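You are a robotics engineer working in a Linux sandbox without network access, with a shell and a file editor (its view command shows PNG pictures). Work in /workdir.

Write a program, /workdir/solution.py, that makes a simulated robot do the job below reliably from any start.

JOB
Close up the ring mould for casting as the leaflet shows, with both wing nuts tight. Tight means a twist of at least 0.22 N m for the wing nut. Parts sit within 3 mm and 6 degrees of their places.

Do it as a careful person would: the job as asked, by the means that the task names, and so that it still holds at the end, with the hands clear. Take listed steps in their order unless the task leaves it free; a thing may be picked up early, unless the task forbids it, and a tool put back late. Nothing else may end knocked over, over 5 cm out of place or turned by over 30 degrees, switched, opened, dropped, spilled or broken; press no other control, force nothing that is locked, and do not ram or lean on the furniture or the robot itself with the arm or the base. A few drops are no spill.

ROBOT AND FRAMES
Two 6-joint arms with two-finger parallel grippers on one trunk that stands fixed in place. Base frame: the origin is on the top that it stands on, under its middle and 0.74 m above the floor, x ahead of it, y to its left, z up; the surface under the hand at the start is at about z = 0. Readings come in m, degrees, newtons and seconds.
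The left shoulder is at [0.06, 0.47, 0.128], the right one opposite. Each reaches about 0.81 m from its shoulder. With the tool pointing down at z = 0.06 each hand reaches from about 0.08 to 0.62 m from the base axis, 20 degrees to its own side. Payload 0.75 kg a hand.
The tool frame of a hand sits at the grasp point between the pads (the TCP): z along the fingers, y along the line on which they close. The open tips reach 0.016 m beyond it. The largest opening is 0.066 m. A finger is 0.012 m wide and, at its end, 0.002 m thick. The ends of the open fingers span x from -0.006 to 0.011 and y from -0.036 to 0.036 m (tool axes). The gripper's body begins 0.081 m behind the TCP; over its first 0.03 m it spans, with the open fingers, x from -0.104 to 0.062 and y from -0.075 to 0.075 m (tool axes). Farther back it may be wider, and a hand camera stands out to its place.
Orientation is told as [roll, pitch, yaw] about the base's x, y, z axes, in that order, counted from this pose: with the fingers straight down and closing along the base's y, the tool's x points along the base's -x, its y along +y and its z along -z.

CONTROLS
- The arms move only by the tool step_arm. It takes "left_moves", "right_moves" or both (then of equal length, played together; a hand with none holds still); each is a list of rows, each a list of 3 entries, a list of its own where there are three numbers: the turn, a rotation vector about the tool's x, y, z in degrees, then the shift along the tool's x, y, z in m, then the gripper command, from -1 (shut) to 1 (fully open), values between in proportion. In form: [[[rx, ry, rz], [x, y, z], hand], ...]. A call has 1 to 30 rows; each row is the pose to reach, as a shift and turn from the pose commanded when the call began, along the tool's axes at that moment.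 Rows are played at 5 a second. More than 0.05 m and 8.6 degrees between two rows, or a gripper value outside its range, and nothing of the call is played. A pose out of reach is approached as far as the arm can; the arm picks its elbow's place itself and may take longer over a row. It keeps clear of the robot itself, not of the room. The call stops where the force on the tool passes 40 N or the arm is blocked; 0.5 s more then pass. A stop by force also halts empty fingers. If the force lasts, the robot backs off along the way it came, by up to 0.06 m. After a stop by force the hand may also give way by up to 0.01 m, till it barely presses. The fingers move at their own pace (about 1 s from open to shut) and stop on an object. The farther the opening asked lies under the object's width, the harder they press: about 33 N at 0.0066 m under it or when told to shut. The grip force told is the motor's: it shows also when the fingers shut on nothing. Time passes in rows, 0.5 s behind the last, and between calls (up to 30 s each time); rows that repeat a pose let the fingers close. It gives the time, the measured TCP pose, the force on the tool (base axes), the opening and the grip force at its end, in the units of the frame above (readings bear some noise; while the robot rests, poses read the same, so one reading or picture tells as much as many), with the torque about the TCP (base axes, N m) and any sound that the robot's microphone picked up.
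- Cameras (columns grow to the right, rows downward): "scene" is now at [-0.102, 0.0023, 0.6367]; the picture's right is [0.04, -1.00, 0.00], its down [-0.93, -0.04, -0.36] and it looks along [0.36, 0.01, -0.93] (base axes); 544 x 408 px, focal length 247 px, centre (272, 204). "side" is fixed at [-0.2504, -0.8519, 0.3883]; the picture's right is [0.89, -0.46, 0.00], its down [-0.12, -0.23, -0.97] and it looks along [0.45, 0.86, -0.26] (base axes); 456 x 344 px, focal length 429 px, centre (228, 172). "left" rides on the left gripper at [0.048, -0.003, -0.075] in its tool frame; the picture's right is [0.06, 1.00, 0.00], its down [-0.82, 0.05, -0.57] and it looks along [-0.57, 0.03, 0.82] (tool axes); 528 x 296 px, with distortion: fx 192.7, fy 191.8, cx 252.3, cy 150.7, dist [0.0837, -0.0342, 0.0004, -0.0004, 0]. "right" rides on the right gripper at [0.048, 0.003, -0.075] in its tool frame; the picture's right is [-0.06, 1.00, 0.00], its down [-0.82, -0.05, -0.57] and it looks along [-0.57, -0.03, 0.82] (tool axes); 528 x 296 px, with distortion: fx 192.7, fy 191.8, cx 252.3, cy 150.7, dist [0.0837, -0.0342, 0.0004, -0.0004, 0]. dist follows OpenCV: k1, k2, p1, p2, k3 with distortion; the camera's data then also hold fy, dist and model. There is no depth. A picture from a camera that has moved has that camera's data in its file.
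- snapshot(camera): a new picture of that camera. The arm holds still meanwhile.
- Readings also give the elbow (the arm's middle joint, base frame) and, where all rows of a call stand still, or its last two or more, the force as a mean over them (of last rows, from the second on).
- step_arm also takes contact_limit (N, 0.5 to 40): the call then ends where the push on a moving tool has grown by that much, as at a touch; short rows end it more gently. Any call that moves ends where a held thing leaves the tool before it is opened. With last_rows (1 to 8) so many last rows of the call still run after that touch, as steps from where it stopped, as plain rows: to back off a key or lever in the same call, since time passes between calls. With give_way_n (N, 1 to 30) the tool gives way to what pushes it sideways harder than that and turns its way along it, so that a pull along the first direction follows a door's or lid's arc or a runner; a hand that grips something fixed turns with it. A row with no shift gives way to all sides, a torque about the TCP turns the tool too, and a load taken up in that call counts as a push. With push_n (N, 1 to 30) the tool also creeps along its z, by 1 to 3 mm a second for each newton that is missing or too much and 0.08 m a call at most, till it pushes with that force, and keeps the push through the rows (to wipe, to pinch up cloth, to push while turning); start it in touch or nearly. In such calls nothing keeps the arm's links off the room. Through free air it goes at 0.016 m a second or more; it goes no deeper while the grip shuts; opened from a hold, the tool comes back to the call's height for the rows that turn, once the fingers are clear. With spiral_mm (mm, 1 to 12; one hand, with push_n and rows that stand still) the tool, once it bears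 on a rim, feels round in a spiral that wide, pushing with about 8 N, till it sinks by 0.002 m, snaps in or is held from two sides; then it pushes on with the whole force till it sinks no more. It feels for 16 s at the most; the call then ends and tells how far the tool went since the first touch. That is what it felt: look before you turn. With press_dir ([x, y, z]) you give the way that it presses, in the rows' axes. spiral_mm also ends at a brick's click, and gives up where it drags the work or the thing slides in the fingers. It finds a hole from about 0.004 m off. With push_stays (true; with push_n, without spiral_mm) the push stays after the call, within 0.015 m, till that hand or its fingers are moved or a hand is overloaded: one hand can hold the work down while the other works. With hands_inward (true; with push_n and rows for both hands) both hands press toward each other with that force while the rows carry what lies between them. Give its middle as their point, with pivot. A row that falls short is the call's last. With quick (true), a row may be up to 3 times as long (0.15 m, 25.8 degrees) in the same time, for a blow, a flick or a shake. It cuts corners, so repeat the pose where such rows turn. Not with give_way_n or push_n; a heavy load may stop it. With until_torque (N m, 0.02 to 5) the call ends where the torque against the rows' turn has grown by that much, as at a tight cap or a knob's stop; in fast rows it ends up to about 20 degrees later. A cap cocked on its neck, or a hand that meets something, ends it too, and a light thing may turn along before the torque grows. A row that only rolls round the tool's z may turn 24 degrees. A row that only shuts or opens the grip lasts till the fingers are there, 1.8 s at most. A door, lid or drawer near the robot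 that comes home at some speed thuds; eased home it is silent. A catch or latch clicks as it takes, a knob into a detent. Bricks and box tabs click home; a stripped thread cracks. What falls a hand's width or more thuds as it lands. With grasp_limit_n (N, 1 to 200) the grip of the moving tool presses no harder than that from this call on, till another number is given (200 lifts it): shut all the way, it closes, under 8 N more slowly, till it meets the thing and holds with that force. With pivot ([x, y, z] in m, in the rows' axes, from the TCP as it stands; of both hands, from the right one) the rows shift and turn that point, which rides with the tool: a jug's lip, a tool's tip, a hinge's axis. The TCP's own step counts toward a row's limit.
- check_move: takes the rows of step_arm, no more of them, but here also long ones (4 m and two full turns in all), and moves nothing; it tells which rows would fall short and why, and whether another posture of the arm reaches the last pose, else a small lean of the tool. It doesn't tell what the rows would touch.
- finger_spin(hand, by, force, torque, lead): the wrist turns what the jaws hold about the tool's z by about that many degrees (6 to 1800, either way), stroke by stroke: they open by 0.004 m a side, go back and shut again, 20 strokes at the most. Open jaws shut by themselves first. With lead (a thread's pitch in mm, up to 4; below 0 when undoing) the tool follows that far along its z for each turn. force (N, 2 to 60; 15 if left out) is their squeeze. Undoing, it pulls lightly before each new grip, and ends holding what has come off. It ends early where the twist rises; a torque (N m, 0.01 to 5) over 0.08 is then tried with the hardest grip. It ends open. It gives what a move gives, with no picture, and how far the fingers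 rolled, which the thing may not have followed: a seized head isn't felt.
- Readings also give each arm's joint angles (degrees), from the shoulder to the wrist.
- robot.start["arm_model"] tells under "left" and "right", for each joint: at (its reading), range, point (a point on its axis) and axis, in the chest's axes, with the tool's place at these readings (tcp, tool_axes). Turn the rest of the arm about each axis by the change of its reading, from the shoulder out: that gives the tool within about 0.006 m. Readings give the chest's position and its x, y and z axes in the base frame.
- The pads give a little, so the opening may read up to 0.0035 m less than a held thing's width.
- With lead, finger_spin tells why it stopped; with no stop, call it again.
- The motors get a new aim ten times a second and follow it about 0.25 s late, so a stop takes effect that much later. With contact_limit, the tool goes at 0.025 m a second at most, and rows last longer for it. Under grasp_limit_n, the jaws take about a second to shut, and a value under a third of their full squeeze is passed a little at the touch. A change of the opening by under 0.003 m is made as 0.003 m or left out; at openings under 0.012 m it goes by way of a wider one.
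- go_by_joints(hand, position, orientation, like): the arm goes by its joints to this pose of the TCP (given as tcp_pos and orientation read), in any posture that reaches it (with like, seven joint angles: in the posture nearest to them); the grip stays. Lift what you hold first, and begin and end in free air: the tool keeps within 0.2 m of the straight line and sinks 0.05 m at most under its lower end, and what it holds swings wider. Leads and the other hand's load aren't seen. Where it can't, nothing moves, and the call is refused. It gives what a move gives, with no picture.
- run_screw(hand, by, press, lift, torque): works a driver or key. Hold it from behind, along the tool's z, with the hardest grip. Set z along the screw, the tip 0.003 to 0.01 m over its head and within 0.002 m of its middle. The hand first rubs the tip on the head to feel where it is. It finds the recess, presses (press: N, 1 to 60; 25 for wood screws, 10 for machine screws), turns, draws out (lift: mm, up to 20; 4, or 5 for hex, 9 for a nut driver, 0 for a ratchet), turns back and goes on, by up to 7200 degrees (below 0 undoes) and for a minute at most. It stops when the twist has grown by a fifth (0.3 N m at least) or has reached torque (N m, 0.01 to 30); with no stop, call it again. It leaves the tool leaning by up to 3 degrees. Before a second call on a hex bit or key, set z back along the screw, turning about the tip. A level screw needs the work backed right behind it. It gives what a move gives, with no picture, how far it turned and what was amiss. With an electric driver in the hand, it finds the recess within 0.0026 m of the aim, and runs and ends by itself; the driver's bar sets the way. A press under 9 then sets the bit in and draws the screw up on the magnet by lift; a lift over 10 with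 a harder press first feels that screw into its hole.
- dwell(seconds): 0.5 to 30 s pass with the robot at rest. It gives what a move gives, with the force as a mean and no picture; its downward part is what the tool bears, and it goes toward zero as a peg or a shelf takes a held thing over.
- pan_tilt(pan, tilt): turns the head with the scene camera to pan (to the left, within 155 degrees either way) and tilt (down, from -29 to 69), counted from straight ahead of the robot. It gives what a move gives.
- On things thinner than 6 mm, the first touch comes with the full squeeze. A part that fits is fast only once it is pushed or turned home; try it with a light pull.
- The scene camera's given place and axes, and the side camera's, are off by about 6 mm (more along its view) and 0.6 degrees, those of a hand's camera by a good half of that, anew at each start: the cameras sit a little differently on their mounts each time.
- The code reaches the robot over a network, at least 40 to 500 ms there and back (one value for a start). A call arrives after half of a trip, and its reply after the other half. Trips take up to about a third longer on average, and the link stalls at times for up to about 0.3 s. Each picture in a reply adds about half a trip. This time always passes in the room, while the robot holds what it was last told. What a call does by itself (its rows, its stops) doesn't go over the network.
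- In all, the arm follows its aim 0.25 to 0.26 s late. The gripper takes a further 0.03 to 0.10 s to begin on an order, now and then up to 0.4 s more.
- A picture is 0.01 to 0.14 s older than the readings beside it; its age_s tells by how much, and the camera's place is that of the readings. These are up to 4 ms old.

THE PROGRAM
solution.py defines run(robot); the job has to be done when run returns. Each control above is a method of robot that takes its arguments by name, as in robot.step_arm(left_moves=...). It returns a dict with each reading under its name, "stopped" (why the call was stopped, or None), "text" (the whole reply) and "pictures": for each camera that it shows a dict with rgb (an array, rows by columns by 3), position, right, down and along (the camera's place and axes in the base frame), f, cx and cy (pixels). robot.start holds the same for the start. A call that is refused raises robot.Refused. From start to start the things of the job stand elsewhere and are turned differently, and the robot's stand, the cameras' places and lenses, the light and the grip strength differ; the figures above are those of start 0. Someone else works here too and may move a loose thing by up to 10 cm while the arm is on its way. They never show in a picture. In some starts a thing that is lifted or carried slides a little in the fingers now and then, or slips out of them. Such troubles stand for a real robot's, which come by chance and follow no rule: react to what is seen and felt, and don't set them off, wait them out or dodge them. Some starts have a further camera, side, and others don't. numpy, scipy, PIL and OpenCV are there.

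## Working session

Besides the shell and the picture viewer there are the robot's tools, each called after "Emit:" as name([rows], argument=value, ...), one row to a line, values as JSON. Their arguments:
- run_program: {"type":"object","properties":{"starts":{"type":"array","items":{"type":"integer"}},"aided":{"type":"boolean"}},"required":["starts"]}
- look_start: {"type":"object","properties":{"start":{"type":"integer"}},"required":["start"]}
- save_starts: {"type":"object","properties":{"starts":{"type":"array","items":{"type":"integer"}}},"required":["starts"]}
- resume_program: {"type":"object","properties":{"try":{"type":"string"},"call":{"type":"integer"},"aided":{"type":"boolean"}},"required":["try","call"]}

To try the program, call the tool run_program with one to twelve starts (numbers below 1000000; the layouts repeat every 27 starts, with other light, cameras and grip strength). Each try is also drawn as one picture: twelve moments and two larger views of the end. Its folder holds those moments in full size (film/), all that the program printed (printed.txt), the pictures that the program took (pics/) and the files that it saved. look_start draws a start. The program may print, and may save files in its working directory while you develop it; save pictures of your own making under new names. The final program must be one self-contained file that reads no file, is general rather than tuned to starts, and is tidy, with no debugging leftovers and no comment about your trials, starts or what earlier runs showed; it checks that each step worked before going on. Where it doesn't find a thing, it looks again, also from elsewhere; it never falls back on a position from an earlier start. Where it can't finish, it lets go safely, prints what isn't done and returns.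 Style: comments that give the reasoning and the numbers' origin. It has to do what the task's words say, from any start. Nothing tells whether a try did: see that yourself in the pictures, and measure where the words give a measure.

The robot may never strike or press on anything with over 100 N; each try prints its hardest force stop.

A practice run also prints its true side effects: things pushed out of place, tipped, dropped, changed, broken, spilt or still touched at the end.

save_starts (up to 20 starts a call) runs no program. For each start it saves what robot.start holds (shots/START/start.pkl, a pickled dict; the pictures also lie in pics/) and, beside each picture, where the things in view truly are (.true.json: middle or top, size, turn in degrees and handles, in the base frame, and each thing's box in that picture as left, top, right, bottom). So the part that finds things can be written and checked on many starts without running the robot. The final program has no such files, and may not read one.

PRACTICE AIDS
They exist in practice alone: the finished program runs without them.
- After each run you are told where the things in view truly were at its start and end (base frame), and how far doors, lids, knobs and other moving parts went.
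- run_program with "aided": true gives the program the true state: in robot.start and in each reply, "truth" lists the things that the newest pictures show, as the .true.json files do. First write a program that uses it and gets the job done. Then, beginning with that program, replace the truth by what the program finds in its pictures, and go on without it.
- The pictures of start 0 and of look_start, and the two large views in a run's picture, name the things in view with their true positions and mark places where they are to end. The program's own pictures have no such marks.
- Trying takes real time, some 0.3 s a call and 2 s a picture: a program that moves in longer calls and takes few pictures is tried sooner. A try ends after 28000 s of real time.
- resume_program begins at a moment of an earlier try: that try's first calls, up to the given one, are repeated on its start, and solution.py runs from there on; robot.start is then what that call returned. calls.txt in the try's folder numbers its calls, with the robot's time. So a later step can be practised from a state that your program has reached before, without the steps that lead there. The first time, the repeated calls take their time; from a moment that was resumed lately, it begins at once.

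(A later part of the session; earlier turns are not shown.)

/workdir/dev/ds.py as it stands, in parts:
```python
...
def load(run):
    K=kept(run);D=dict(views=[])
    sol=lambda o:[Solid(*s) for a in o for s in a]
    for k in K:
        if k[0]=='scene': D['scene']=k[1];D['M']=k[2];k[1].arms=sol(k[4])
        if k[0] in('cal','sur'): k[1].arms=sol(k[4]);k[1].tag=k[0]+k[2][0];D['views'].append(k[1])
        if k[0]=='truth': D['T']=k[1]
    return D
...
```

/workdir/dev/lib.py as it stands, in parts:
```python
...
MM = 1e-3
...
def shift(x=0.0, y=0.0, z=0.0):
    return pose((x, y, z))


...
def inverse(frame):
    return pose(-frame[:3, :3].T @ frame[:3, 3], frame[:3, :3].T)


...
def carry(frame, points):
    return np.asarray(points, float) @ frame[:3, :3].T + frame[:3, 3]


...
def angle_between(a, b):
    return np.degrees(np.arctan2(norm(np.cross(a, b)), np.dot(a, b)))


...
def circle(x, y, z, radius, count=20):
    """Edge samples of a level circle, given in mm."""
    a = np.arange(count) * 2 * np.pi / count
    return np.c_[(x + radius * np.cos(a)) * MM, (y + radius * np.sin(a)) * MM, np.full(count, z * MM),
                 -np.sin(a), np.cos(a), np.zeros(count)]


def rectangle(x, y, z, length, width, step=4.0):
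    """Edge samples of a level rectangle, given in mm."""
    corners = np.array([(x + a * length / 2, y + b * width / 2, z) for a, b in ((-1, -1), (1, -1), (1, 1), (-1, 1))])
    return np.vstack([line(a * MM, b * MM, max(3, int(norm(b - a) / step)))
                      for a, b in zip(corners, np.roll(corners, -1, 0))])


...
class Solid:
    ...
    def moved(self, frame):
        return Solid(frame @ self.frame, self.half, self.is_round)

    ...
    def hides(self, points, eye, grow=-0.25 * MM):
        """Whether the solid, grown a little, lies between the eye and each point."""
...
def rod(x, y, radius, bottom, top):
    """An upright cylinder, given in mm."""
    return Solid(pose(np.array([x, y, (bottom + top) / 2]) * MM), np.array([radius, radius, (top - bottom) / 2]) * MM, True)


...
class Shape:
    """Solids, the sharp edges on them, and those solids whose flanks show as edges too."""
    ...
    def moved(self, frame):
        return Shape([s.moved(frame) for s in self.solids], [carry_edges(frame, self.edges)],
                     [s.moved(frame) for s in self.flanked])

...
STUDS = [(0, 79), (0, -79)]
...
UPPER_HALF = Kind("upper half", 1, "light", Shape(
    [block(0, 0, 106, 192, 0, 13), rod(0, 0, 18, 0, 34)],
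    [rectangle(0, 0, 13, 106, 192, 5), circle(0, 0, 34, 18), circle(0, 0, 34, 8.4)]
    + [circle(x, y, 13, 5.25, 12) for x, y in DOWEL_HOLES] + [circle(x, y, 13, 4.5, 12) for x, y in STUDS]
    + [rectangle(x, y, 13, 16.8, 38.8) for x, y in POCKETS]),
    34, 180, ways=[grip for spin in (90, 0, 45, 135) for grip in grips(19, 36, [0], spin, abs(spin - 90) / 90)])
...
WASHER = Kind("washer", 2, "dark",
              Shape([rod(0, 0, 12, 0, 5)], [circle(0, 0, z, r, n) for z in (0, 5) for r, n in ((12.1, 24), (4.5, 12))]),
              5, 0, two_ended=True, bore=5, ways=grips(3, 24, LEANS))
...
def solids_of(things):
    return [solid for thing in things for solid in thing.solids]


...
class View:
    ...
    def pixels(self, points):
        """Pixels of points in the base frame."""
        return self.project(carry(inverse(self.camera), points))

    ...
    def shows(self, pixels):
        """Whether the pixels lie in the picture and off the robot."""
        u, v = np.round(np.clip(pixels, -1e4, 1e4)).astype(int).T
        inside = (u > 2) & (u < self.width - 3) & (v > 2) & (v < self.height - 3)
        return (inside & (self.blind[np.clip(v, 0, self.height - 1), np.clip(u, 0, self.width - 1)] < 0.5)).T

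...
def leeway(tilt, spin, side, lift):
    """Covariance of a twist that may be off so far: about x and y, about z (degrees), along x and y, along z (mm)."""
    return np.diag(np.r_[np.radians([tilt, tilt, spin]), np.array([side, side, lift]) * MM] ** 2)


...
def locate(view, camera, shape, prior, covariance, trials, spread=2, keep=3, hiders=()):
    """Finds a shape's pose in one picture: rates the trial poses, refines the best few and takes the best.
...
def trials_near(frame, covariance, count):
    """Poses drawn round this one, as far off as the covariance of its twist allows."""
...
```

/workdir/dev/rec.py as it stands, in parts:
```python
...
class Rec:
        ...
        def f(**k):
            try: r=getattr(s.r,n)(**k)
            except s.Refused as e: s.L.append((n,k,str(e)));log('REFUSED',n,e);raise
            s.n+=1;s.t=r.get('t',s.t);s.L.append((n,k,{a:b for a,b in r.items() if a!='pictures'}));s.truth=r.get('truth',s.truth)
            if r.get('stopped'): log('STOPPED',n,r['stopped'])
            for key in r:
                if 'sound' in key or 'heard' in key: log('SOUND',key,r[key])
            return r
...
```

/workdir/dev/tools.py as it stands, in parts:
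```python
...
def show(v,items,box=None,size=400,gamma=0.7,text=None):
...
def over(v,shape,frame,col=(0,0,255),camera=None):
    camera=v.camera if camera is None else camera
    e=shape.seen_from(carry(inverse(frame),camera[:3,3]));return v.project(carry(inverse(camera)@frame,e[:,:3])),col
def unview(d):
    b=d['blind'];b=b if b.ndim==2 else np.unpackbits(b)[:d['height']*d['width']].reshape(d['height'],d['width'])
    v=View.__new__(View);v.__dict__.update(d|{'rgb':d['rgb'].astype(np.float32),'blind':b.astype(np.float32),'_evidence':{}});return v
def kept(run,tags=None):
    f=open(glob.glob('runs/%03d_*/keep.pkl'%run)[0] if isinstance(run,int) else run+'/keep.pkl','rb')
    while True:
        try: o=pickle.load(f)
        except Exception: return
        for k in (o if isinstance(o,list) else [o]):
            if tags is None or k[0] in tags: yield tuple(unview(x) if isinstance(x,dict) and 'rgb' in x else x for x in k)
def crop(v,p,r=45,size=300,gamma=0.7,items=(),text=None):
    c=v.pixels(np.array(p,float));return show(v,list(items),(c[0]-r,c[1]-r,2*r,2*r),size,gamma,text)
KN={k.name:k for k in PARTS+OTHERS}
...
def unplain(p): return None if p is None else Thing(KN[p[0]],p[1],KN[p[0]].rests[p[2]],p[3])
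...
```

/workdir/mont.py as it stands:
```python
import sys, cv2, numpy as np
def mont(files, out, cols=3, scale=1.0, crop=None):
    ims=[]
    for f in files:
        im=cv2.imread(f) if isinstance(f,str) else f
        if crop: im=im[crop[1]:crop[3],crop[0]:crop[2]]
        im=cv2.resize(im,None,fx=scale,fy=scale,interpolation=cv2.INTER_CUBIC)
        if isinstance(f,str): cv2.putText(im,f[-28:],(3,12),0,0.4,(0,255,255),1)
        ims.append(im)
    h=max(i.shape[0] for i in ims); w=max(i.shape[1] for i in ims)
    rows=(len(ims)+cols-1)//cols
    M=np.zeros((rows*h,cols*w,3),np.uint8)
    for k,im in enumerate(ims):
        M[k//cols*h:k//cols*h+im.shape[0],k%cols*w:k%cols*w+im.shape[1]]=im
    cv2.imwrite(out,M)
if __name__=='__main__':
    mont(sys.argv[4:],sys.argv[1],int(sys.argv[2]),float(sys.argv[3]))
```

View /workdir/v/a.png

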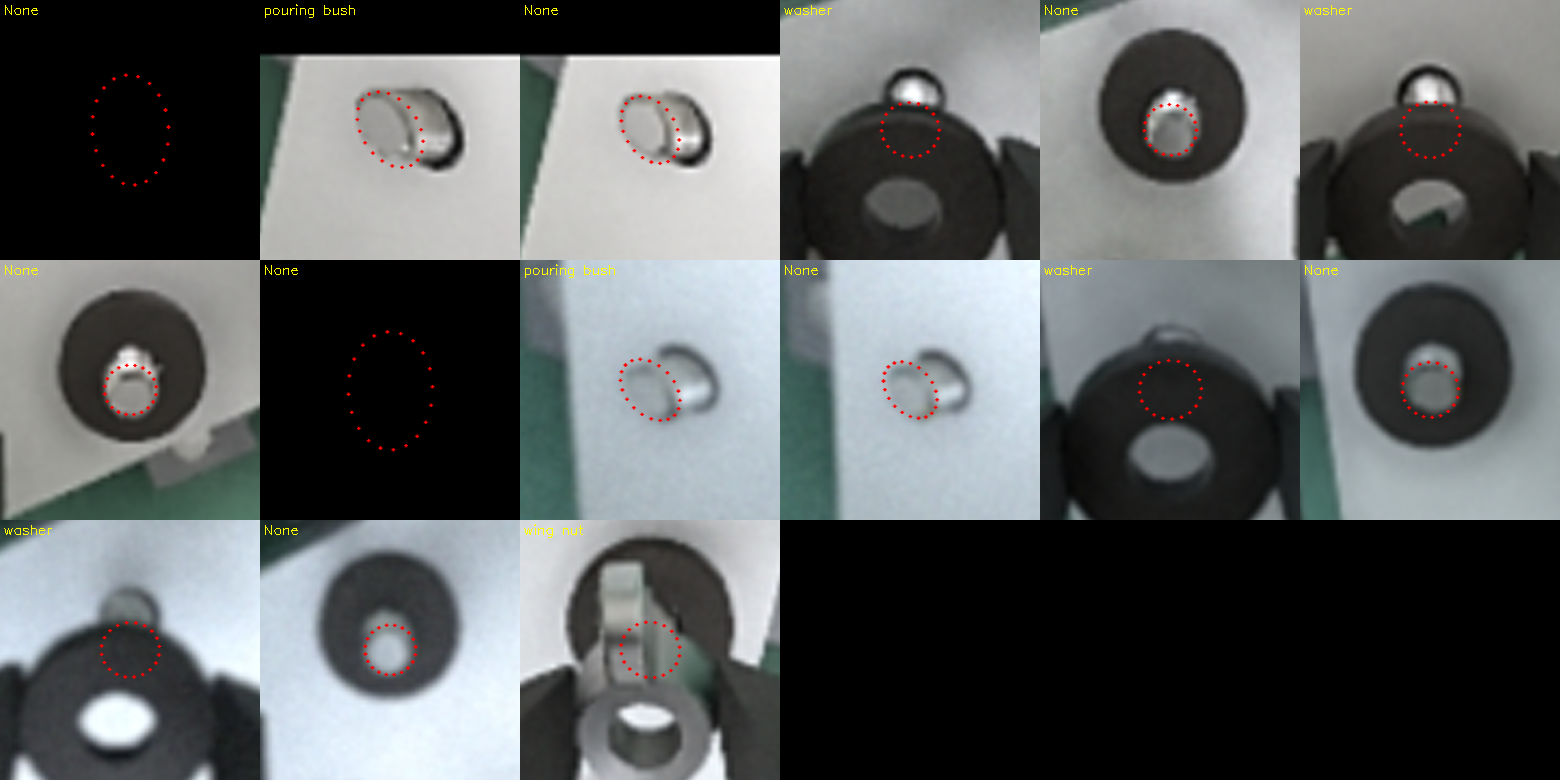

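```bash
cd /workdir && cat > dev/t42.py <<'E'
from tools import *
R=[]
for run in ['runs/016_start0','runs/016_start9','runs/016_start10','runs/016_start11']:
  for k in kept(run,('mould',)):
    _,v,cam,fit,fitted,held,lens,T,M=k
    v.camera=cam;F=[unplain(f) for f in fitted];up=any(f.kind is UPPER_HALF for f in F);wa=sum(f.kind is WASHER for f in F)
    hid=[s.moved(fit@inverse(M)) for s in solids_of(F)]
    if held: hid+=[s.moved(cam@inverse(lens)) for s in unplain(held).solids]
    for x,y in STUDS:
        fr=fit@shift(x*MM,y*MM);P=carry(fr,Z*.025)
        if norm(P-cam[:3,3])>0.16 or not v.shows(v.pixels(carry(fr,circle(0,0,25,5)[:,:3]))).all(): continue
        if any(s.hides(carry(fr,circle(0,0,25,4)[:,:3]),cam[:3,3],1e-3).any() for s in hid): continue
        R.append((run,v,fr,up,wa,y))
print(len(R))
pickle.dump([(r[0],r[1].__dict__|{'_evidence':{}},*r[2:]) for r in R],open('v/studs.pkl','wb'))
ims=[crop(v,carry(fr,Z*.021),20,190,1,[(v.pixels(carry(fr,circle(0,0,24.5,3.2)[:,:3])),(0,0,255))],text=f'{run[-2:]} {up} {y}') for run,v,fr,up,wa,y in R]
mont(ims[::2][:32],'v/a.png',8)
E
python3 dev/t42.py
```

```text
38
```

View /workdir/v/a.png

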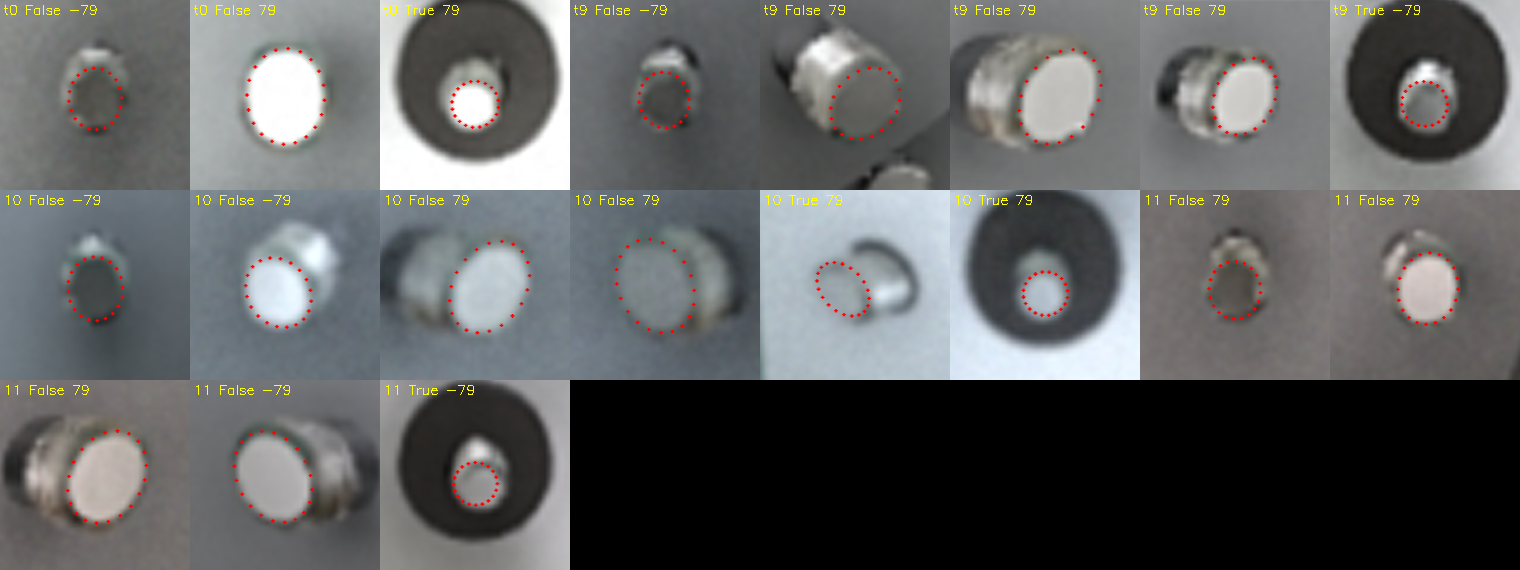

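```bash
cd /workdir && cat > dev/t43.py <<'E'
from tools import *
R=[(a,unview(b),*c) for a,b,*c in pickle.load(open('v/studs.pkl','rb'))]
def fitit(v,fr,S):
    d=leeway(0.01,0.01,1,0.01);return locate(v,v.camera,S,fr,d,trials_near(fr,d,200),spread=1)
for z in (24,24.5,25):
  for r in (3.0,3.2,3.4):
    S=Shape([],[circle(0,0,z,r,24)]);E=[];sh=[]
    for run,v,fr,up,wa,y in R:
        if up: continue
        f=fitit(v,fr,S);d=(f.frame[:3,3]-fr[:3,3])[:2]*1e3;u=(v.camera[:3,3]-fr[:3,3])[:2];u/=norm(u)
        E.append((d@u,d@[u[1],-u[0]]));sh.append(f.share)
    print(z,r,np.mean(E,0),np.std(E,0),np.mean(sh).round(2))
for S in (Shape([],[circle(0,0,24.5,3.2,24)]),Shape([rod(0,0,4,18,23.7)],[circle(0,0,24.5,3.2,24)],[rod(0,0,4,18,23.7)])):
  for run,v,fr,up,wa,y in R:
    if up:
        f=fitit(v,fr,S);print(run[-7:],y,wa,(f.frame[:3,3]-fr[:3,3])*1e3,'%.2f %.2f'%(f.share,f.mark),(v.camera[:3,3]-fr[:3,3])*1e3)
E
python3 dev/t43.py; grep -h "seat" runs/016_start*/log.txt | awk 'NR%10==7'
```

```text
24 3.0 [-0.04  0.02] [0.53 0.18] 0.86
24 3.2 [-0.    0.09] [0.56 0.29] 0.72
24 3.4 [0.1  0.05] [0.82 0.45] 0.6
24.5 3.0 [0.14 0.07] [0.61 0.33] 0.87
24.5 3.2 [0.18 0.07] [0.69 0.27] 0.71
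24.5 3.4 [0.13 0.01] [0.83 0.4 ] 0.6
25 3.0 [0.17 0.02] [0.53 0.18] 0.87
25 3.2 [0.31 0.04] [0.68 0.3 ] 0.66
25 3.4 [0.5  0.04] [1.04 0.37] 0.59
_start0 79 1 [-0.49 -0.29 -0.  ] 1.00 0.61 [  9.85  45.09 147.44]
_start0 -79 2 [-0.34 -0.01  0.  ] 0.54 0.29 [-44.25  12.01 148.88]
_start9 79 0 [-0.59  0.94 -0.  ] 0.88 0.18 [ 37.4  -50.19 161.97]
_start9 -79 1 [ 0.34  0.82 -0.  ] 0.58 0.29 [-19.79 -42.17 149.62]
_start9 79 2 [-0.61  0.65 -0.  ] 0.58 0.39 [-22.36 -47.29 147.36]
start10 79 0 [-1.22 -0.58  0.  ] 0.79 0.08 [ 44.45 -62.17 164.35]
start10 -79 1 [-0.1   0.74  0.  ] 0.58 0.31 [-43.71   2.02 141.51]
start10 79 2 [-0.62 -0.31 -0.  ] 1.00 0.54 [ 20.15  41.95 153.21]
start11 -79 1 [-0.26  0.68 -0.  ] 0.71 0.41 [-15.79 -47.   155.01]
start11 79 2 [-0.28  0.31 -0.  ] 1.00 0.62 [ -8.31  -1.22 158.53]
_start0 79 1 [-0.58 -0.28 -0.  ] 0.81 0.60 [  9.85  45.09 147.44]
_start0 -79 2 [-0.33  0.18  0.  ] 0.67 0.37 [-44.25  12.01 148.88]
_start9 79 0 [-0.38  1.17 -0.  ] 0.89 0.19 [ 37.4  -50.19 161.97]
_start9 -79 1 [-0.08  0.72 -0.  ] 0.69 0.38 [-19.79 -42.17 149.62]
_start9 79 2 [-0.09  0.37 -0.  ] 0.56 0.44 [-22.36 -47.29 147.36]
start10 79 0 [-1.07 -0.49  0.  ] 0.50 0.09 [ 44.45 -62.17 164.35]
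start10 -79 1 [-0.14  0.43  0.  ] 0.72 0.34 [-43.71   2.02 141.51]
start10 79 2 [-0.64 -0.32 -0.  ] 0.67 0.54 [ 20.15  41.95 153.21]
start11 -79 1 [-0.35  0.75 -0.  ] 0.86 0.46 [-15.79 -47.   155.01]
start11 79 2 [-0.23  0.32 -0.  ] 0.67 0.61 [ -8.31  -1.22 158.53]
  seat [ 0.04 -0.12 -0.1   0.25 -0.15 -0.32] sh 0.94 mk 0.29 T[1. 0. 0.] tilt 0 yaw 90.0 t 510.0
  seat [ 0.17 -0.12 -0.2   0.09  0.02 -0.64] sh 0.88 mk 0.29 T[ 0. -0.  0.] tilt 0 yaw 90.0 t 448.1
  seat [-0.1  -0.66  0.    0.8   0.27 -1.86] sh 0.69 mk 0.56 T[ 1.   0.  -0.5] tilt 0 yaw -176.0 t 703.7
  seat [ 0.59 -0.11 -0.    0.33 -0.18 -1.38] sh 1.00 mk 0.58 T[ 1.  -0.  -0.5] tilt 0 yaw 151.0 t 654.9
  seat [ 0.57  0.2  -0.    0.    0.25  0.27] sh 0.86 mk 0.25 T[-0. -0.  0.] tilt 0 yaw -174.0 t 162.0
  seat [ 0.12  0.82  0.   -0.33 -0.28 -0.97] sh 0.93 mk 0.46 T[0.  0.  0.5] tilt 0 yaw -90.0 t 333.0
```

```bash
cd /workdir && cat > dev/t43.py <<'E'
from tools import *
R=[(a,unview(b),*c) for a,b,*c in pickle.load(open('v/studs.pkl','rb'))]
def fitit(v,fr,S):
    d=leeway(0.01,0.01,0.8,0.01);return locate(v,v.camera,S,fr,d,trials_near(fr,d,200),spread=1)
for r in (2.8,2.9,3.0):
    S=Shape([],[circle(0,0,24.6,r,24)]);E=[];sh=[];ims=[]
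    for run,v,fr,up,wa,y in R:
        f=fitit(v,fr,S);d=(f.frame[:3,3]-fr[:3,3])[:2]*1e3;u=(v.camera[:3,3]-fr[:3,3])[:2];u/=norm(u)
        if not up: E.append((d@u,d@[u[1],-u[0]]));sh.append(f.share)
        ims.append(crop(v,carry(fr,Z*.023),14,150,1,[over(v,S,f.frame)],text='%.1f %.1f %.2f'%(*d,f.share)))
    print(r,np.mean(E,0),np.std(E,0),np.mean(sh).round(2),np.round(np.sort(np.array(E)[:,0]),1))
    if r==2.9: mont(ims,'v/a.png',10)
E
python3 dev/t43.py
```

```text
2.8 [0.04 0.03] [0.17 0.18] 0.83 [-0.4 -0.2 -0.2 -0.2 -0.1 -0.1 -0.1 -0.1 -0.1 -0.  -0.   0.   0.   0.1  0.1  0.1  0.1  0.1  0.1  0.1  0.1  0.1  0.2  0.2  0.3  0.3  0.3  0.4]
2.9 [ 0.13 -0.01] [0.51 0.14] 0.88 [-0.2 -0.2 -0.2 -0.2 -0.1 -0.1 -0.1 -0.1 -0.  -0.  -0.  -0.   0.   0.1  0.1  0.1  0.1  0.1  0.1  0.1  0.1  0.2  0.2  0.2  0.2  0.3  0.3  2.6]
3.0 [0.02 0.03] [0.22 0.17] 0.87 [-0.7 -0.2 -0.2 -0.2 -0.2 -0.1 -0.1 -0.1 -0.1 -0.1 -0.  -0.  -0.  -0.   0.   0.1  0.1  0.1  0.1  0.1  0.1  0.1  0.2  0.2  0.3  0.3  0.4  0.6]
```

View /workdir/v/a.png

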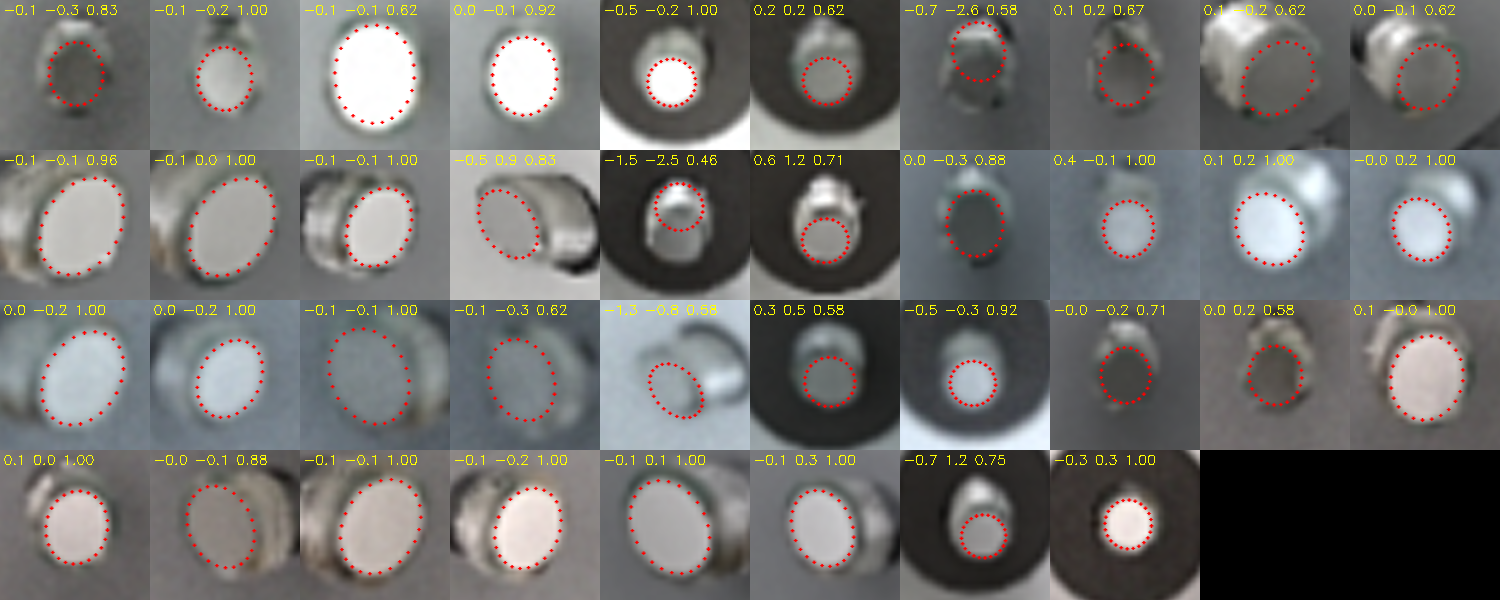

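```bash
cd /workdir && cat > dev/t44.py <<'E'
from tools import *
R=[]
for run in ['runs/016_start0','runs/016_start9','runs/016_start10','runs/016_start11']:
  for k in kept(run,('mould',)):
    _,v,cam,fit,fitted,held,lens,T,M=k
    v.camera=cam;F=[unplain(f) for f in fitted];up=any(f.kind is UPPER_HALF for f in F)
    hid=[s.moved(fit@inverse(M)) for s in solids_of(F)]
    if held: hid+=[s.moved(cam@inverse(lens)) for s in unplain(held).solids]
    R.append((run,v.__dict__|{'_evidence':{},'rgb':v.rgb.astype(np.uint8),'blind':np.packbits(v.blind>.5)},fit,up,held and held[0],[(s.frame,s.half,s.is_round) for s in hid]))
pickle.dump(R,open('v/moulds.pkl','wb'))
ims=[]
for run,v,fit,up,held,hid in R:
    v=unview(v)
    for s in (1,-1):
        e=rectangle(0,s*110.5,-12,30,29,3);P=carry(fit,e[:,:3])
        if norm(P[0]-v.camera[:3,3])<0.19 and v.shows(v.pixels(P)).mean()>0.9:
            ims.append(crop(v,P.mean(0),45,300,0.8,[(v.pixels(P),(0,0,255))],text=f'{run[-2:]} {up} {held}'))
print(len(ims));mont(ims[::len(ims)//15][:15],'v/a.png',5)
E
python3 dev/t44.py
```

```text
14Traceback (most recent call last):
  File "/workdir/dev/t44.py", line 18, in <module>
    print(len(ims));mont(ims[::len(ims)//15][:15],'v/a.png',5)
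                         ~~~^^^^^^^^^^^^^^^^
ValueError: slice step cannot be zero
```

View /workdir/v/a.png

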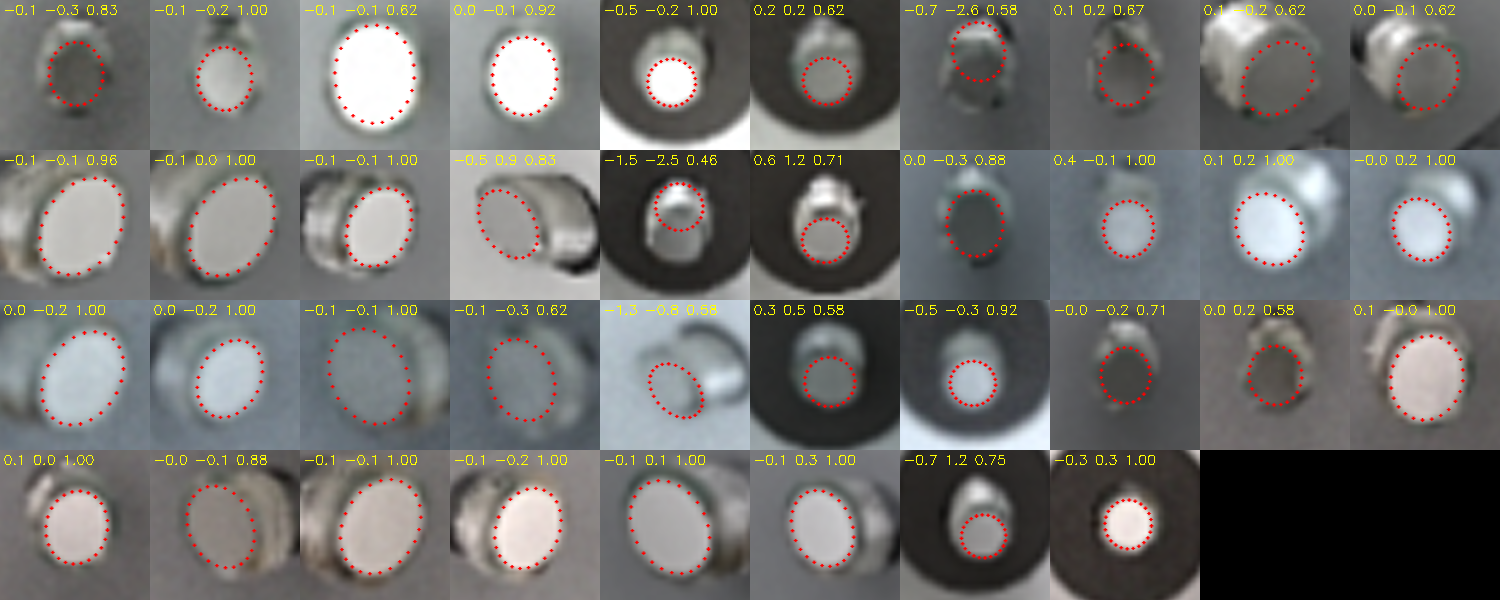

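```bash
cd /workdir && sed -i 's/ims\[::len(ims)\/\/15\]\[:15\]/ims[:15]/; s/<0.19 and/<0.21 and/; s/mean()>0.9/mean()>0.8/' dev/t44.py && sed -i 's/ims\[:15\]/ims[::max(1,len(ims)\/\/15)][:15]/' dev/t44.py && python3 dev/t44.py
```

```text
22
```

View /workdir/v/a.png

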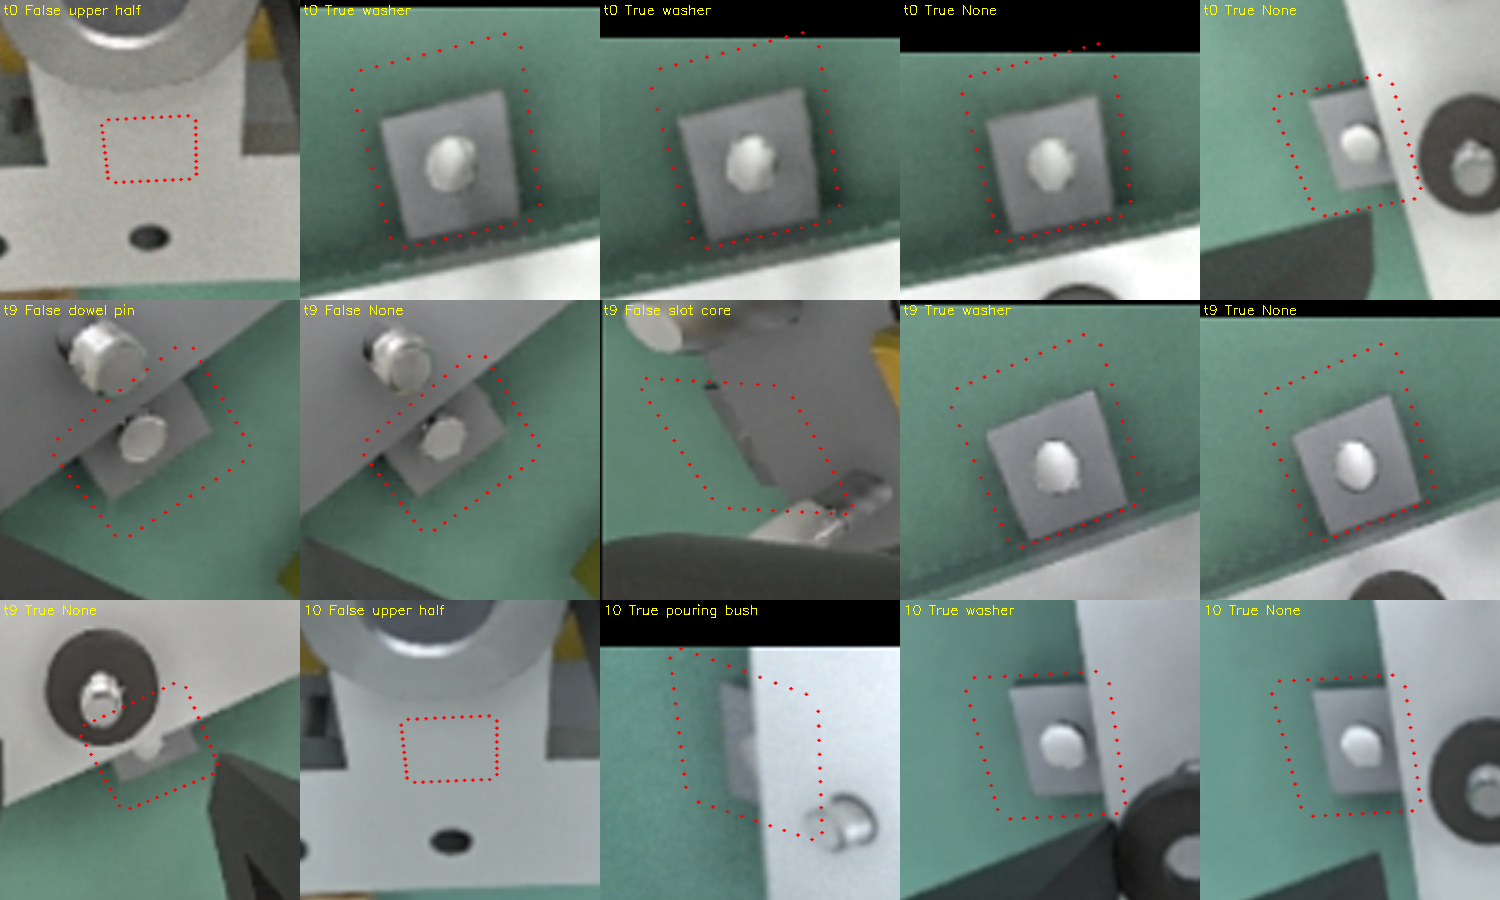

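```bash
cd /workdir && cat > dev/t45.py <<'E'
from tools import *
R=[]
for run in ['runs/016_start0','runs/016_start9','runs/016_start10','runs/016_start11','runs/018_start9','runs/020_start9']:
  last=None
  for k in kept(run,('held',)):
    _,v,lens,held,b,tool,T,M,first=k
    if last is not None and np.allclose(last,first.camera): continue
    last=first.camera
    sl=lambda v:v.__dict__|{'_evidence':{},'rgb':v.rgb.astype(np.uint8),'blind':np.packbits(v.blind>.5)}
    R.append((run,sl(first),sl(v),lens,held[0],b))
pickle.dump(R,open('v/helds.pkl','wb'));print(len(R))
E
python3 dev/t45.py; cat > dev/t46.py <<'E'
from tools import *
R=pickle.load(open('v/helds.pkl','rb'))
def f(v,lens,kind,hold,side):
    d=leeway(0.3,1 if not kind.is_round else .01,side,0.2);return locate(v,lens,kind.shape,hold,d,trials_near(hold,d,300),spread=1)
def tl(a,b): return (b[:3,3]-a[:3,3])*1e3
for run,v0,v1,lens,name,b in sorted(R,key=lambda r:r[4]):
    v0,v1,kind=unview(v0),unview(v1),KN[name]
    a=f(v0,lens,kind,b,1.0);c=f(v1,lens,kind,a.frame,1.0)
    print(run[-2:],name.ljust(12),'lean %3.0f'%angle_between(b[:3,2],-Z),'grip',tl(b,a.frame),'%.2f %.2f'%(a.share,a.mark),' hover',tl(a.frame,c.frame),'%.2f %.2f'%(c.share,c.mark))
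E
python3 dev/t46.py
```

```text
42
t0 dowel pin    lean   0 grip [ 0.14 -0.14  0.02] 0.92 -0.08  hover [-0.06 -0.02  0.01] 0.85 0.06
t0 dowel pin    lean   0 grip [ 0.58 -0.06  0.03] 0.92 0.04  hover [0.09 0.06 0.  ] 0.67 0.05
t9 dowel pin    lean   0 grip [0.82 0.22 0.06] 0.80 0.02  hover [-0.04 -0.13  0.01] 0.88 -0.03
t9 dowel pin    lean   0 grip [-0.03  0.07  0.01] 1.00 0.27  hover [-0.02  0.01  0.02] 0.87 0.04
10 dowel pin    lean   0 grip [ 0.36 -0.01  0.02] 0.93 -0.04  hover [0.41 0.12 0.01] 0.71 -0.02
10 dowel pin    lean   0 grip [ 0.07 -0.    0.01] 0.88 0.05  hover [0.05 0.01 0.  ] 0.81 0.01
11 dowel pin    lean   0 grip [ 0.69 -0.07  0.04] 0.82 0.03  hover [-0.02 -0.01  0.02] 0.88 0.06
11 dowel pin    lean   0 grip [ 0.41 -0.1   0.01] 0.88 -0.01  hover [0.24 0.17 0.02] 0.87 -0.02
t0 pouring bush lean   0 grip [ 0.19  0.06 -0.07] 0.88 0.16  hover [ 0.02  0.18 -0.05] 0.98 0.24
t9 pouring bush lean   0 grip [-0.45  0.07 -0.26] 0.94 0.15  hover [ 0.07  0.   -0.1 ] 0.98 0.32
10 pouring bush lean   0 grip [-0.1  -0.02 -0.08] 0.83 0.13  hover [-0.05  0.13  0.  ] 0.92 0.20
11 pouring bush lean   0 grip [ 0.26 -0.01 -0.05] 0.90 0.14  hover [-0.07 -0.12 -0.01] 0.92 0.27
t0 slot core    lean   0 grip [-0.69  0.03  0.17] 0.83 0.26  hover [ 0.06 -0.15  0.19] 0.89 0.33
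t0 slot core    lean   0 grip [-0.67  0.07  0.04] 0.82 0.22  hover [-0.03 -0.08  0.16] 0.91 0.34
t0 slot core    lean   0 grip [-0.66  0.02  0.15] 0.89 0.33  hover [ 0.21 -0.13  0.15] 0.91 0.29
t0 slot core    lean  15 grip [-0.59  0.13 -0.19] 0.88 0.26  hover [-0.19 -0.01  0.03] 0.88 0.18
t9 slot core    lean   0 grip [-0.48 -0.03  0.04] 0.89 0.22  hover [0.22 0.45 0.08] 0.73 0.33
t9 slot core    lean   0 grip [0.23 0.06 0.11] 0.92 0.31  hover [ 0.13 -0.2   0.06] 0.89 0.35
t9 slot core    lean   0 grip [-0.61  0.05 -0.12] 1.00 0.31  hover [-0.22 -0.05  0.03] 0.90 0.22
t9 slot core    lean  15 grip [-0.56  0.08 -0.21] 0.97 0.21  hover [ 0.09 -0.15 -0.02] 0.97 0.26
10 slot core    lean   0 grip [-1.16  0.12  0.03] 0.78 0.26  hover [ 0.3  -0.11  0.07] 0.69 0.25
10 slot core    lean   0 grip [-0.76  0.07  0.12] 0.69 0.09  hover [-0.1   0.28  0.07] 0.68 0.28
10 slot core    lean   0 grip [-0.83  0.15  0.13] 0.65 0.18  hover [0.2  0.4  0.14] 0.70 0.26
10 slot core    lean   0 grip [-0.84  0.12  0.04] 0.69 0.21  hover [0.08 0.33 0.13] 0.57 0.22
11 slot core    lean   0 grip [-0.53 -0.01  0.02] 0.82 0.25  hover [-0.27  0.05  0.19] 0.94 0.29
11 slot core    lean   0 grip [ 0.15 -0.06  0.1 ] 0.85 0.21  hover [ 3.74 -0.7   0.07] 0.76 0.18
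11 slot core    lean   0 grip [-1.2  -0.01  0.15] 0.82 0.23  hover [ 0.22 -0.06  0.16] 0.91 0.31
11 slot core    lean   0 grip [0.5  0.06 0.07] 0.89 0.20  hover [-0.4   0.06  0.01] 0.77 0.09
t0 upper half   lean   0 grip [ 0.11  0.04 -0.04] 0.93 0.29  hover [0.09 0.   0.04] 0.97 0.27
t9 upper half   lean   0 grip [-0.35  0.04  0.1 ] 0.97 0.30  hover [-0.19  0.01  0.03] 0.97 0.29
10 upper half   lean   0 grip [-0.78 -0.02  0.19] 0.92 0.29  hover [0.08 0.02 0.08] 0.97 0.27
11 upper half   lean   0 grip [-0.36  0.07  0.11] 0.98 0.31  hover [1.68 0.88 1.09] 0.52 0.18
t0 washer       lean   0 grip [ 0.05 -0.21  0.14] 0.77 0.10  hover [0.03 0.45 0.14] 0.51 0.33
t0 washer       lean   0 grip [0.6  0.01 0.13] 0.69 0.03  hover [0.14 0.1  0.15] 0.47 0.29
t9 washer       lean   0 grip [-0.   -0.12  0.1 ] 0.94 0.22  hover [-0.1  -0.1   0.09] 0.68 0.19
t9 washer       lean   0 grip [0.04 0.04 0.13] 0.79 0.13  hover [-0.34  0.07  0.1 ] 0.62 0.22
10 washer       lean   0 grip [ 0.37 -0.02  0.17] 0.73 0.09  hover [-0.18  0.15  0.18] 0.49 0.29
10 washer       lean   0 grip [-0.05  0.13  0.12] 0.66 0.08  hover [ 0.02 -0.5   0.07] 0.34 0.25
11 washer       lean   0 grip [-0.33 -0.17  0.08] 0.91 0.13  hover [-0.04 -0.1   0.08] 0.65 0.20
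11 washer       lean  15 grip [0.23 0.06 0.11] 0.94 0.09  hover [0.   0.06 0.16] 0.71 0.35
t9 wing nut     lean   0 grip [0.56 0.09 0.05] 0.73 0.35  hover [ 0.15 -0.04 -0.01] 0.71 0.19
t9 wing nut     lean   0 grip [0.58 0.11 0.09] 0.77 0.38  hover [ 0.13 -0.02 -0.04] 0.77 0.21
```

```bash
cd /workdir && grep -n "hold\|BLOCK\|lowered\|PLAN\|HITCH" runs/016_start11/log.txt | cut -c1-230; cat > dev/t47.py <<'E'
from tools import *
R=pickle.load(open('v/helds.pkl','rb'))
ims=[]
L=[r for r in R if r[0].endswith('11')]
for run,v0,v1,lens,name,b in [L[3],L[6]]:
    for v in (v0,v1):
        v=unview(v);ims.append(show(v,[over(v,KN[name].shape,b,camera=lens)],'all' if name=='upper half' else (150,60,220,124),760,text=name))
mont(ims,'v/a.png',2)
E
python3 dev/t47.py
```

```text
1:overview True (array([193.93,  49.65,  23.97]), np.float64(-0.11719325674384844)) ['hold(253,316)1.11', 'ingo(488,460)1.10', 'leaf(471,90)0.85', 'half(279,-295)1.06']
23:PLAN dowel pin left -5.5 cost 0.0 open 24 pin(313,132)0.95 -> [231.09 128.57  11.97] 0.2s
26:  picked 0.0086 33.4 hold [-0.12 -0.15 -0.27 -0.57  0.04 -0.42]
28:  hold [0. 0. 0. 0. 0. 0.] ['[0.25 0.5  0.5 ] 0.88 0.06', '[-56.43 -10.83  -4.23] 0.81 0.18'] 0.0086 T[-0.7 -0.4  0.4] tilt 0 yaw 91.0
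30:  lowered [ 0.08 -0.37 -0.39] [ 0.8 -1.1  7.4]
34:PLAN dowel pin left -5.5 cost 0.0 open 24 pin(57,207)0.79 -> [156.77 -29.28  11.97] 0.1s
37:  picked 0.0086 32.9 hold [ 0.15 -0.02 -0.33  0.16 -0.05 -1.38]
39:  hold [0. 0. 0. 0. 0. 0.] ['[0.04 0.35 0.46] 0.81 -0.00', '[-35.7   -4.19   5.71] 0.81 0.14'] 0.0086 T[0.3 0.2 0.2] tilt 0 yaw -84.0
41:  lowered [-0.22 -0.05 -0.06] [ 0.1 -0.9  6.2]
45:PLAN slot core left -5.5 cost 0.0 open 30 core(-13,249)0.80 -> [222.    84.59  11.97] 0.1s
48:  picked 0.0154 32.8 hold [-0.21 -0.11  0.37 -0.89  0.07 -1.71]
50:  hold [-0.14  0.29 -0.03 -0.9   0.06  0.58] ['[ 0.29 -0.9   0.58] 0.91 0.28', '[26.6   5.66 -5.14] 0.68 0.29'] 0.0154 T[0.6 0.9 1.2] tilt 0 yaw -90.0
52:  lowered [-0.51 -1.08  0.29] [-1.   1.6  0.3]
56:PLAN slot core left -5.5 cost 0.0 open 30 core(320,29)0.97 -> [221.86  14.59  11.97] 0.4s
59:  picked 0.0154 33.0 hold [ 0.31 -0.15  0.12 -0.76 -0.1  -0.52]
61:  hold [-0.91 -1.59  0.22 -0.11 -0.02  0.52] ['[-1.59 -0.11  0.52] 0.69 0.16', '[2.03 0.43 5.11] 0.91 0.28'] 0.0154 T[ 1.3  0.5 -3.1] tilt 2 yaw -90.0
63:  BLOCKED [-0.52 -1.09  2.8 ] [-1.1 -0.3 12.7]
65:  hold [-0.14 -1.92  0.28 -0.64  0.06  0.22] ['[-1.92 -0.64  0.22] 0.66 0.14', '[ 0.48 -0.51  3.98] 0.69 0.24'] 0.0154 T[ 0.7  0.7 -2.5] tilt 0 yaw -90.0
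67:  BLOCKED [-0.63 -1.08  2.59] [ 1.5 -0.2 10.8]
69:  hold [-0.27 -0.62 -0.32 -0.34  0.21  1.07] ['[-0.62 -0.34  1.07] 0.67 0.21', '[ 0.96 -0.31  3.47] 0.77 0.26'] 0.0154 T[ 0.9  0.7 -1.4] tilt 1 yaw -90.0
71:  lowered [-0.51 -0.94  1.57] [ 1.1 -2.   8.2]
75:PLAN slot core left -5.8 cost 0.0 open 30 core(122,305)0.94 -> [166.    84.7   11.97] 0.2s
78:  picked 0.0154 33.3 hold [ 0.17 -0.01 -0.05 -0.09 -0.05 -0.38]
80:  hold [-0.08 -0.13  0.19 -1.17 -0.03  0.57] ['[-0.13 -1.17  0.57] 0.94 0.32', '[-0.4  -1.48  0.89] 0.88 0.33'] 0.0154 T[1.  0.9 0.4] tilt 1 yaw 90.0
82:  lowered [-0.45 -0.75 -0.74] [-1.9  3.3 -0.2]
86:PLAN slot core right -6.7 cost 0.0 open 30 core(76,-79)0.76 -> [165.86  14.7   11.97] 0.5s
89:  picked 0.0154 33.0 hold [-0.11 -0.09 -0.16  1.29  0.03 -1.31]
91:  hold [-0.38 -1.67  0.11 -0.    0.16 -0.08] ['[-1.67 -0.   -0.08] 0.74 0.10', '[-1.84 -0.04 -0.16] 0.71 0.09'] 0.0154 T[ 1.  -0.5  0. ] tilt 0 yaw -90.0
93:  lowered [-0.36  0.63  0.3 ] [0.2 0.4 0.8]
97:PLAN upper half right -5.1 cost 0.0 open 50 half(279,-295)0.99 -> [193.93  49.65  23.97] 0.1s
100:  picked 0.0357 32.8 hold [ 0.   -0.2   0.44  1.27 -0.   -0.29]
102:  hold [-0.42  0.18  0.16 -0.32  0.2   3.75] ['[ 0.18 -0.32  3.75] 0.99 0.28', '[ 0.17 -0.35  3.79] 0.99 0.29'] 0.0357 T[ 0.9 -0.6  0. ] tilt 1 yaw 90.0
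104:  lowered [-0.09 -0.21 -0.35] [-0.5 -4.  -4.2]
108:PLAN pouring bush right -5.1 cost 0.0 open 46 bush(329,-43)0.83 -> [193.93  49.65  44.97] 0.2s
111:  picked 0.0308 32.9 hold [ 0.   -0.05  0.1   0.37 -0.   -0.18]
113:  hold [ 0.29 -0.46 -0.    0.14 -0.19 -0.04] ['[-0.46  0.14 -0.04] 0.90 0.27', '[-0.47  0.15 -0.07] 0.89 0.25'] 0.0308 T[ 1.8 -0.7  0.2] tilt 1 yaw 180.0
115:  lowered [-0.96  0.06 -0.38] [-1.   0.2  1.2]
119:PLAN washer right -8.9 cost 0.0 open 38 wash(297,-101)1.07 -> [193.77 -29.35  36.97] 4.6s
122:  picked 0.0224 32.9 hold [ 0.16 -0.05 -0.58  0.13 -0.01  0.38]
124:  hold [-0.09  0.46 -0.   -0.32 -0.22  0.36] ['[ 0.46 -0.32  0.36] 0.62 0.19', '[ 4.63 -0.6   0.71] 0.76 0.20'] 0.0224 T[ 0.4 -1.1  1.2] tilt 0 yaw 152.0
126:  lowered [ 0.16  0.52 -0.54] [-0.4 -0.6  0.7]
130:PLAN washer left -14.5 cost 1.0 open 38 wash(77,37)0.75 -> [194.1  128.65  36.97] 2.2s
133:  picked 0.0222 33.7 hold [-0.21 -0.4  -0.26 -0.33  0.01 -0.03]
135:  hold [-0.05 -0.48 -0.02 -0.29  0.07  1.32] ['[-0.48 -0.29  1.32] 0.75 0.38', '[-3.99 -1.2   2.68] 0.89 0.38'] 0.0222 T[ 0.1 -0.1  1.2] tilt 1 yaw 92.0
137:  lowered [-0.09 -0.78 -0.09] [ 0.8 -0.3  1.8]
```

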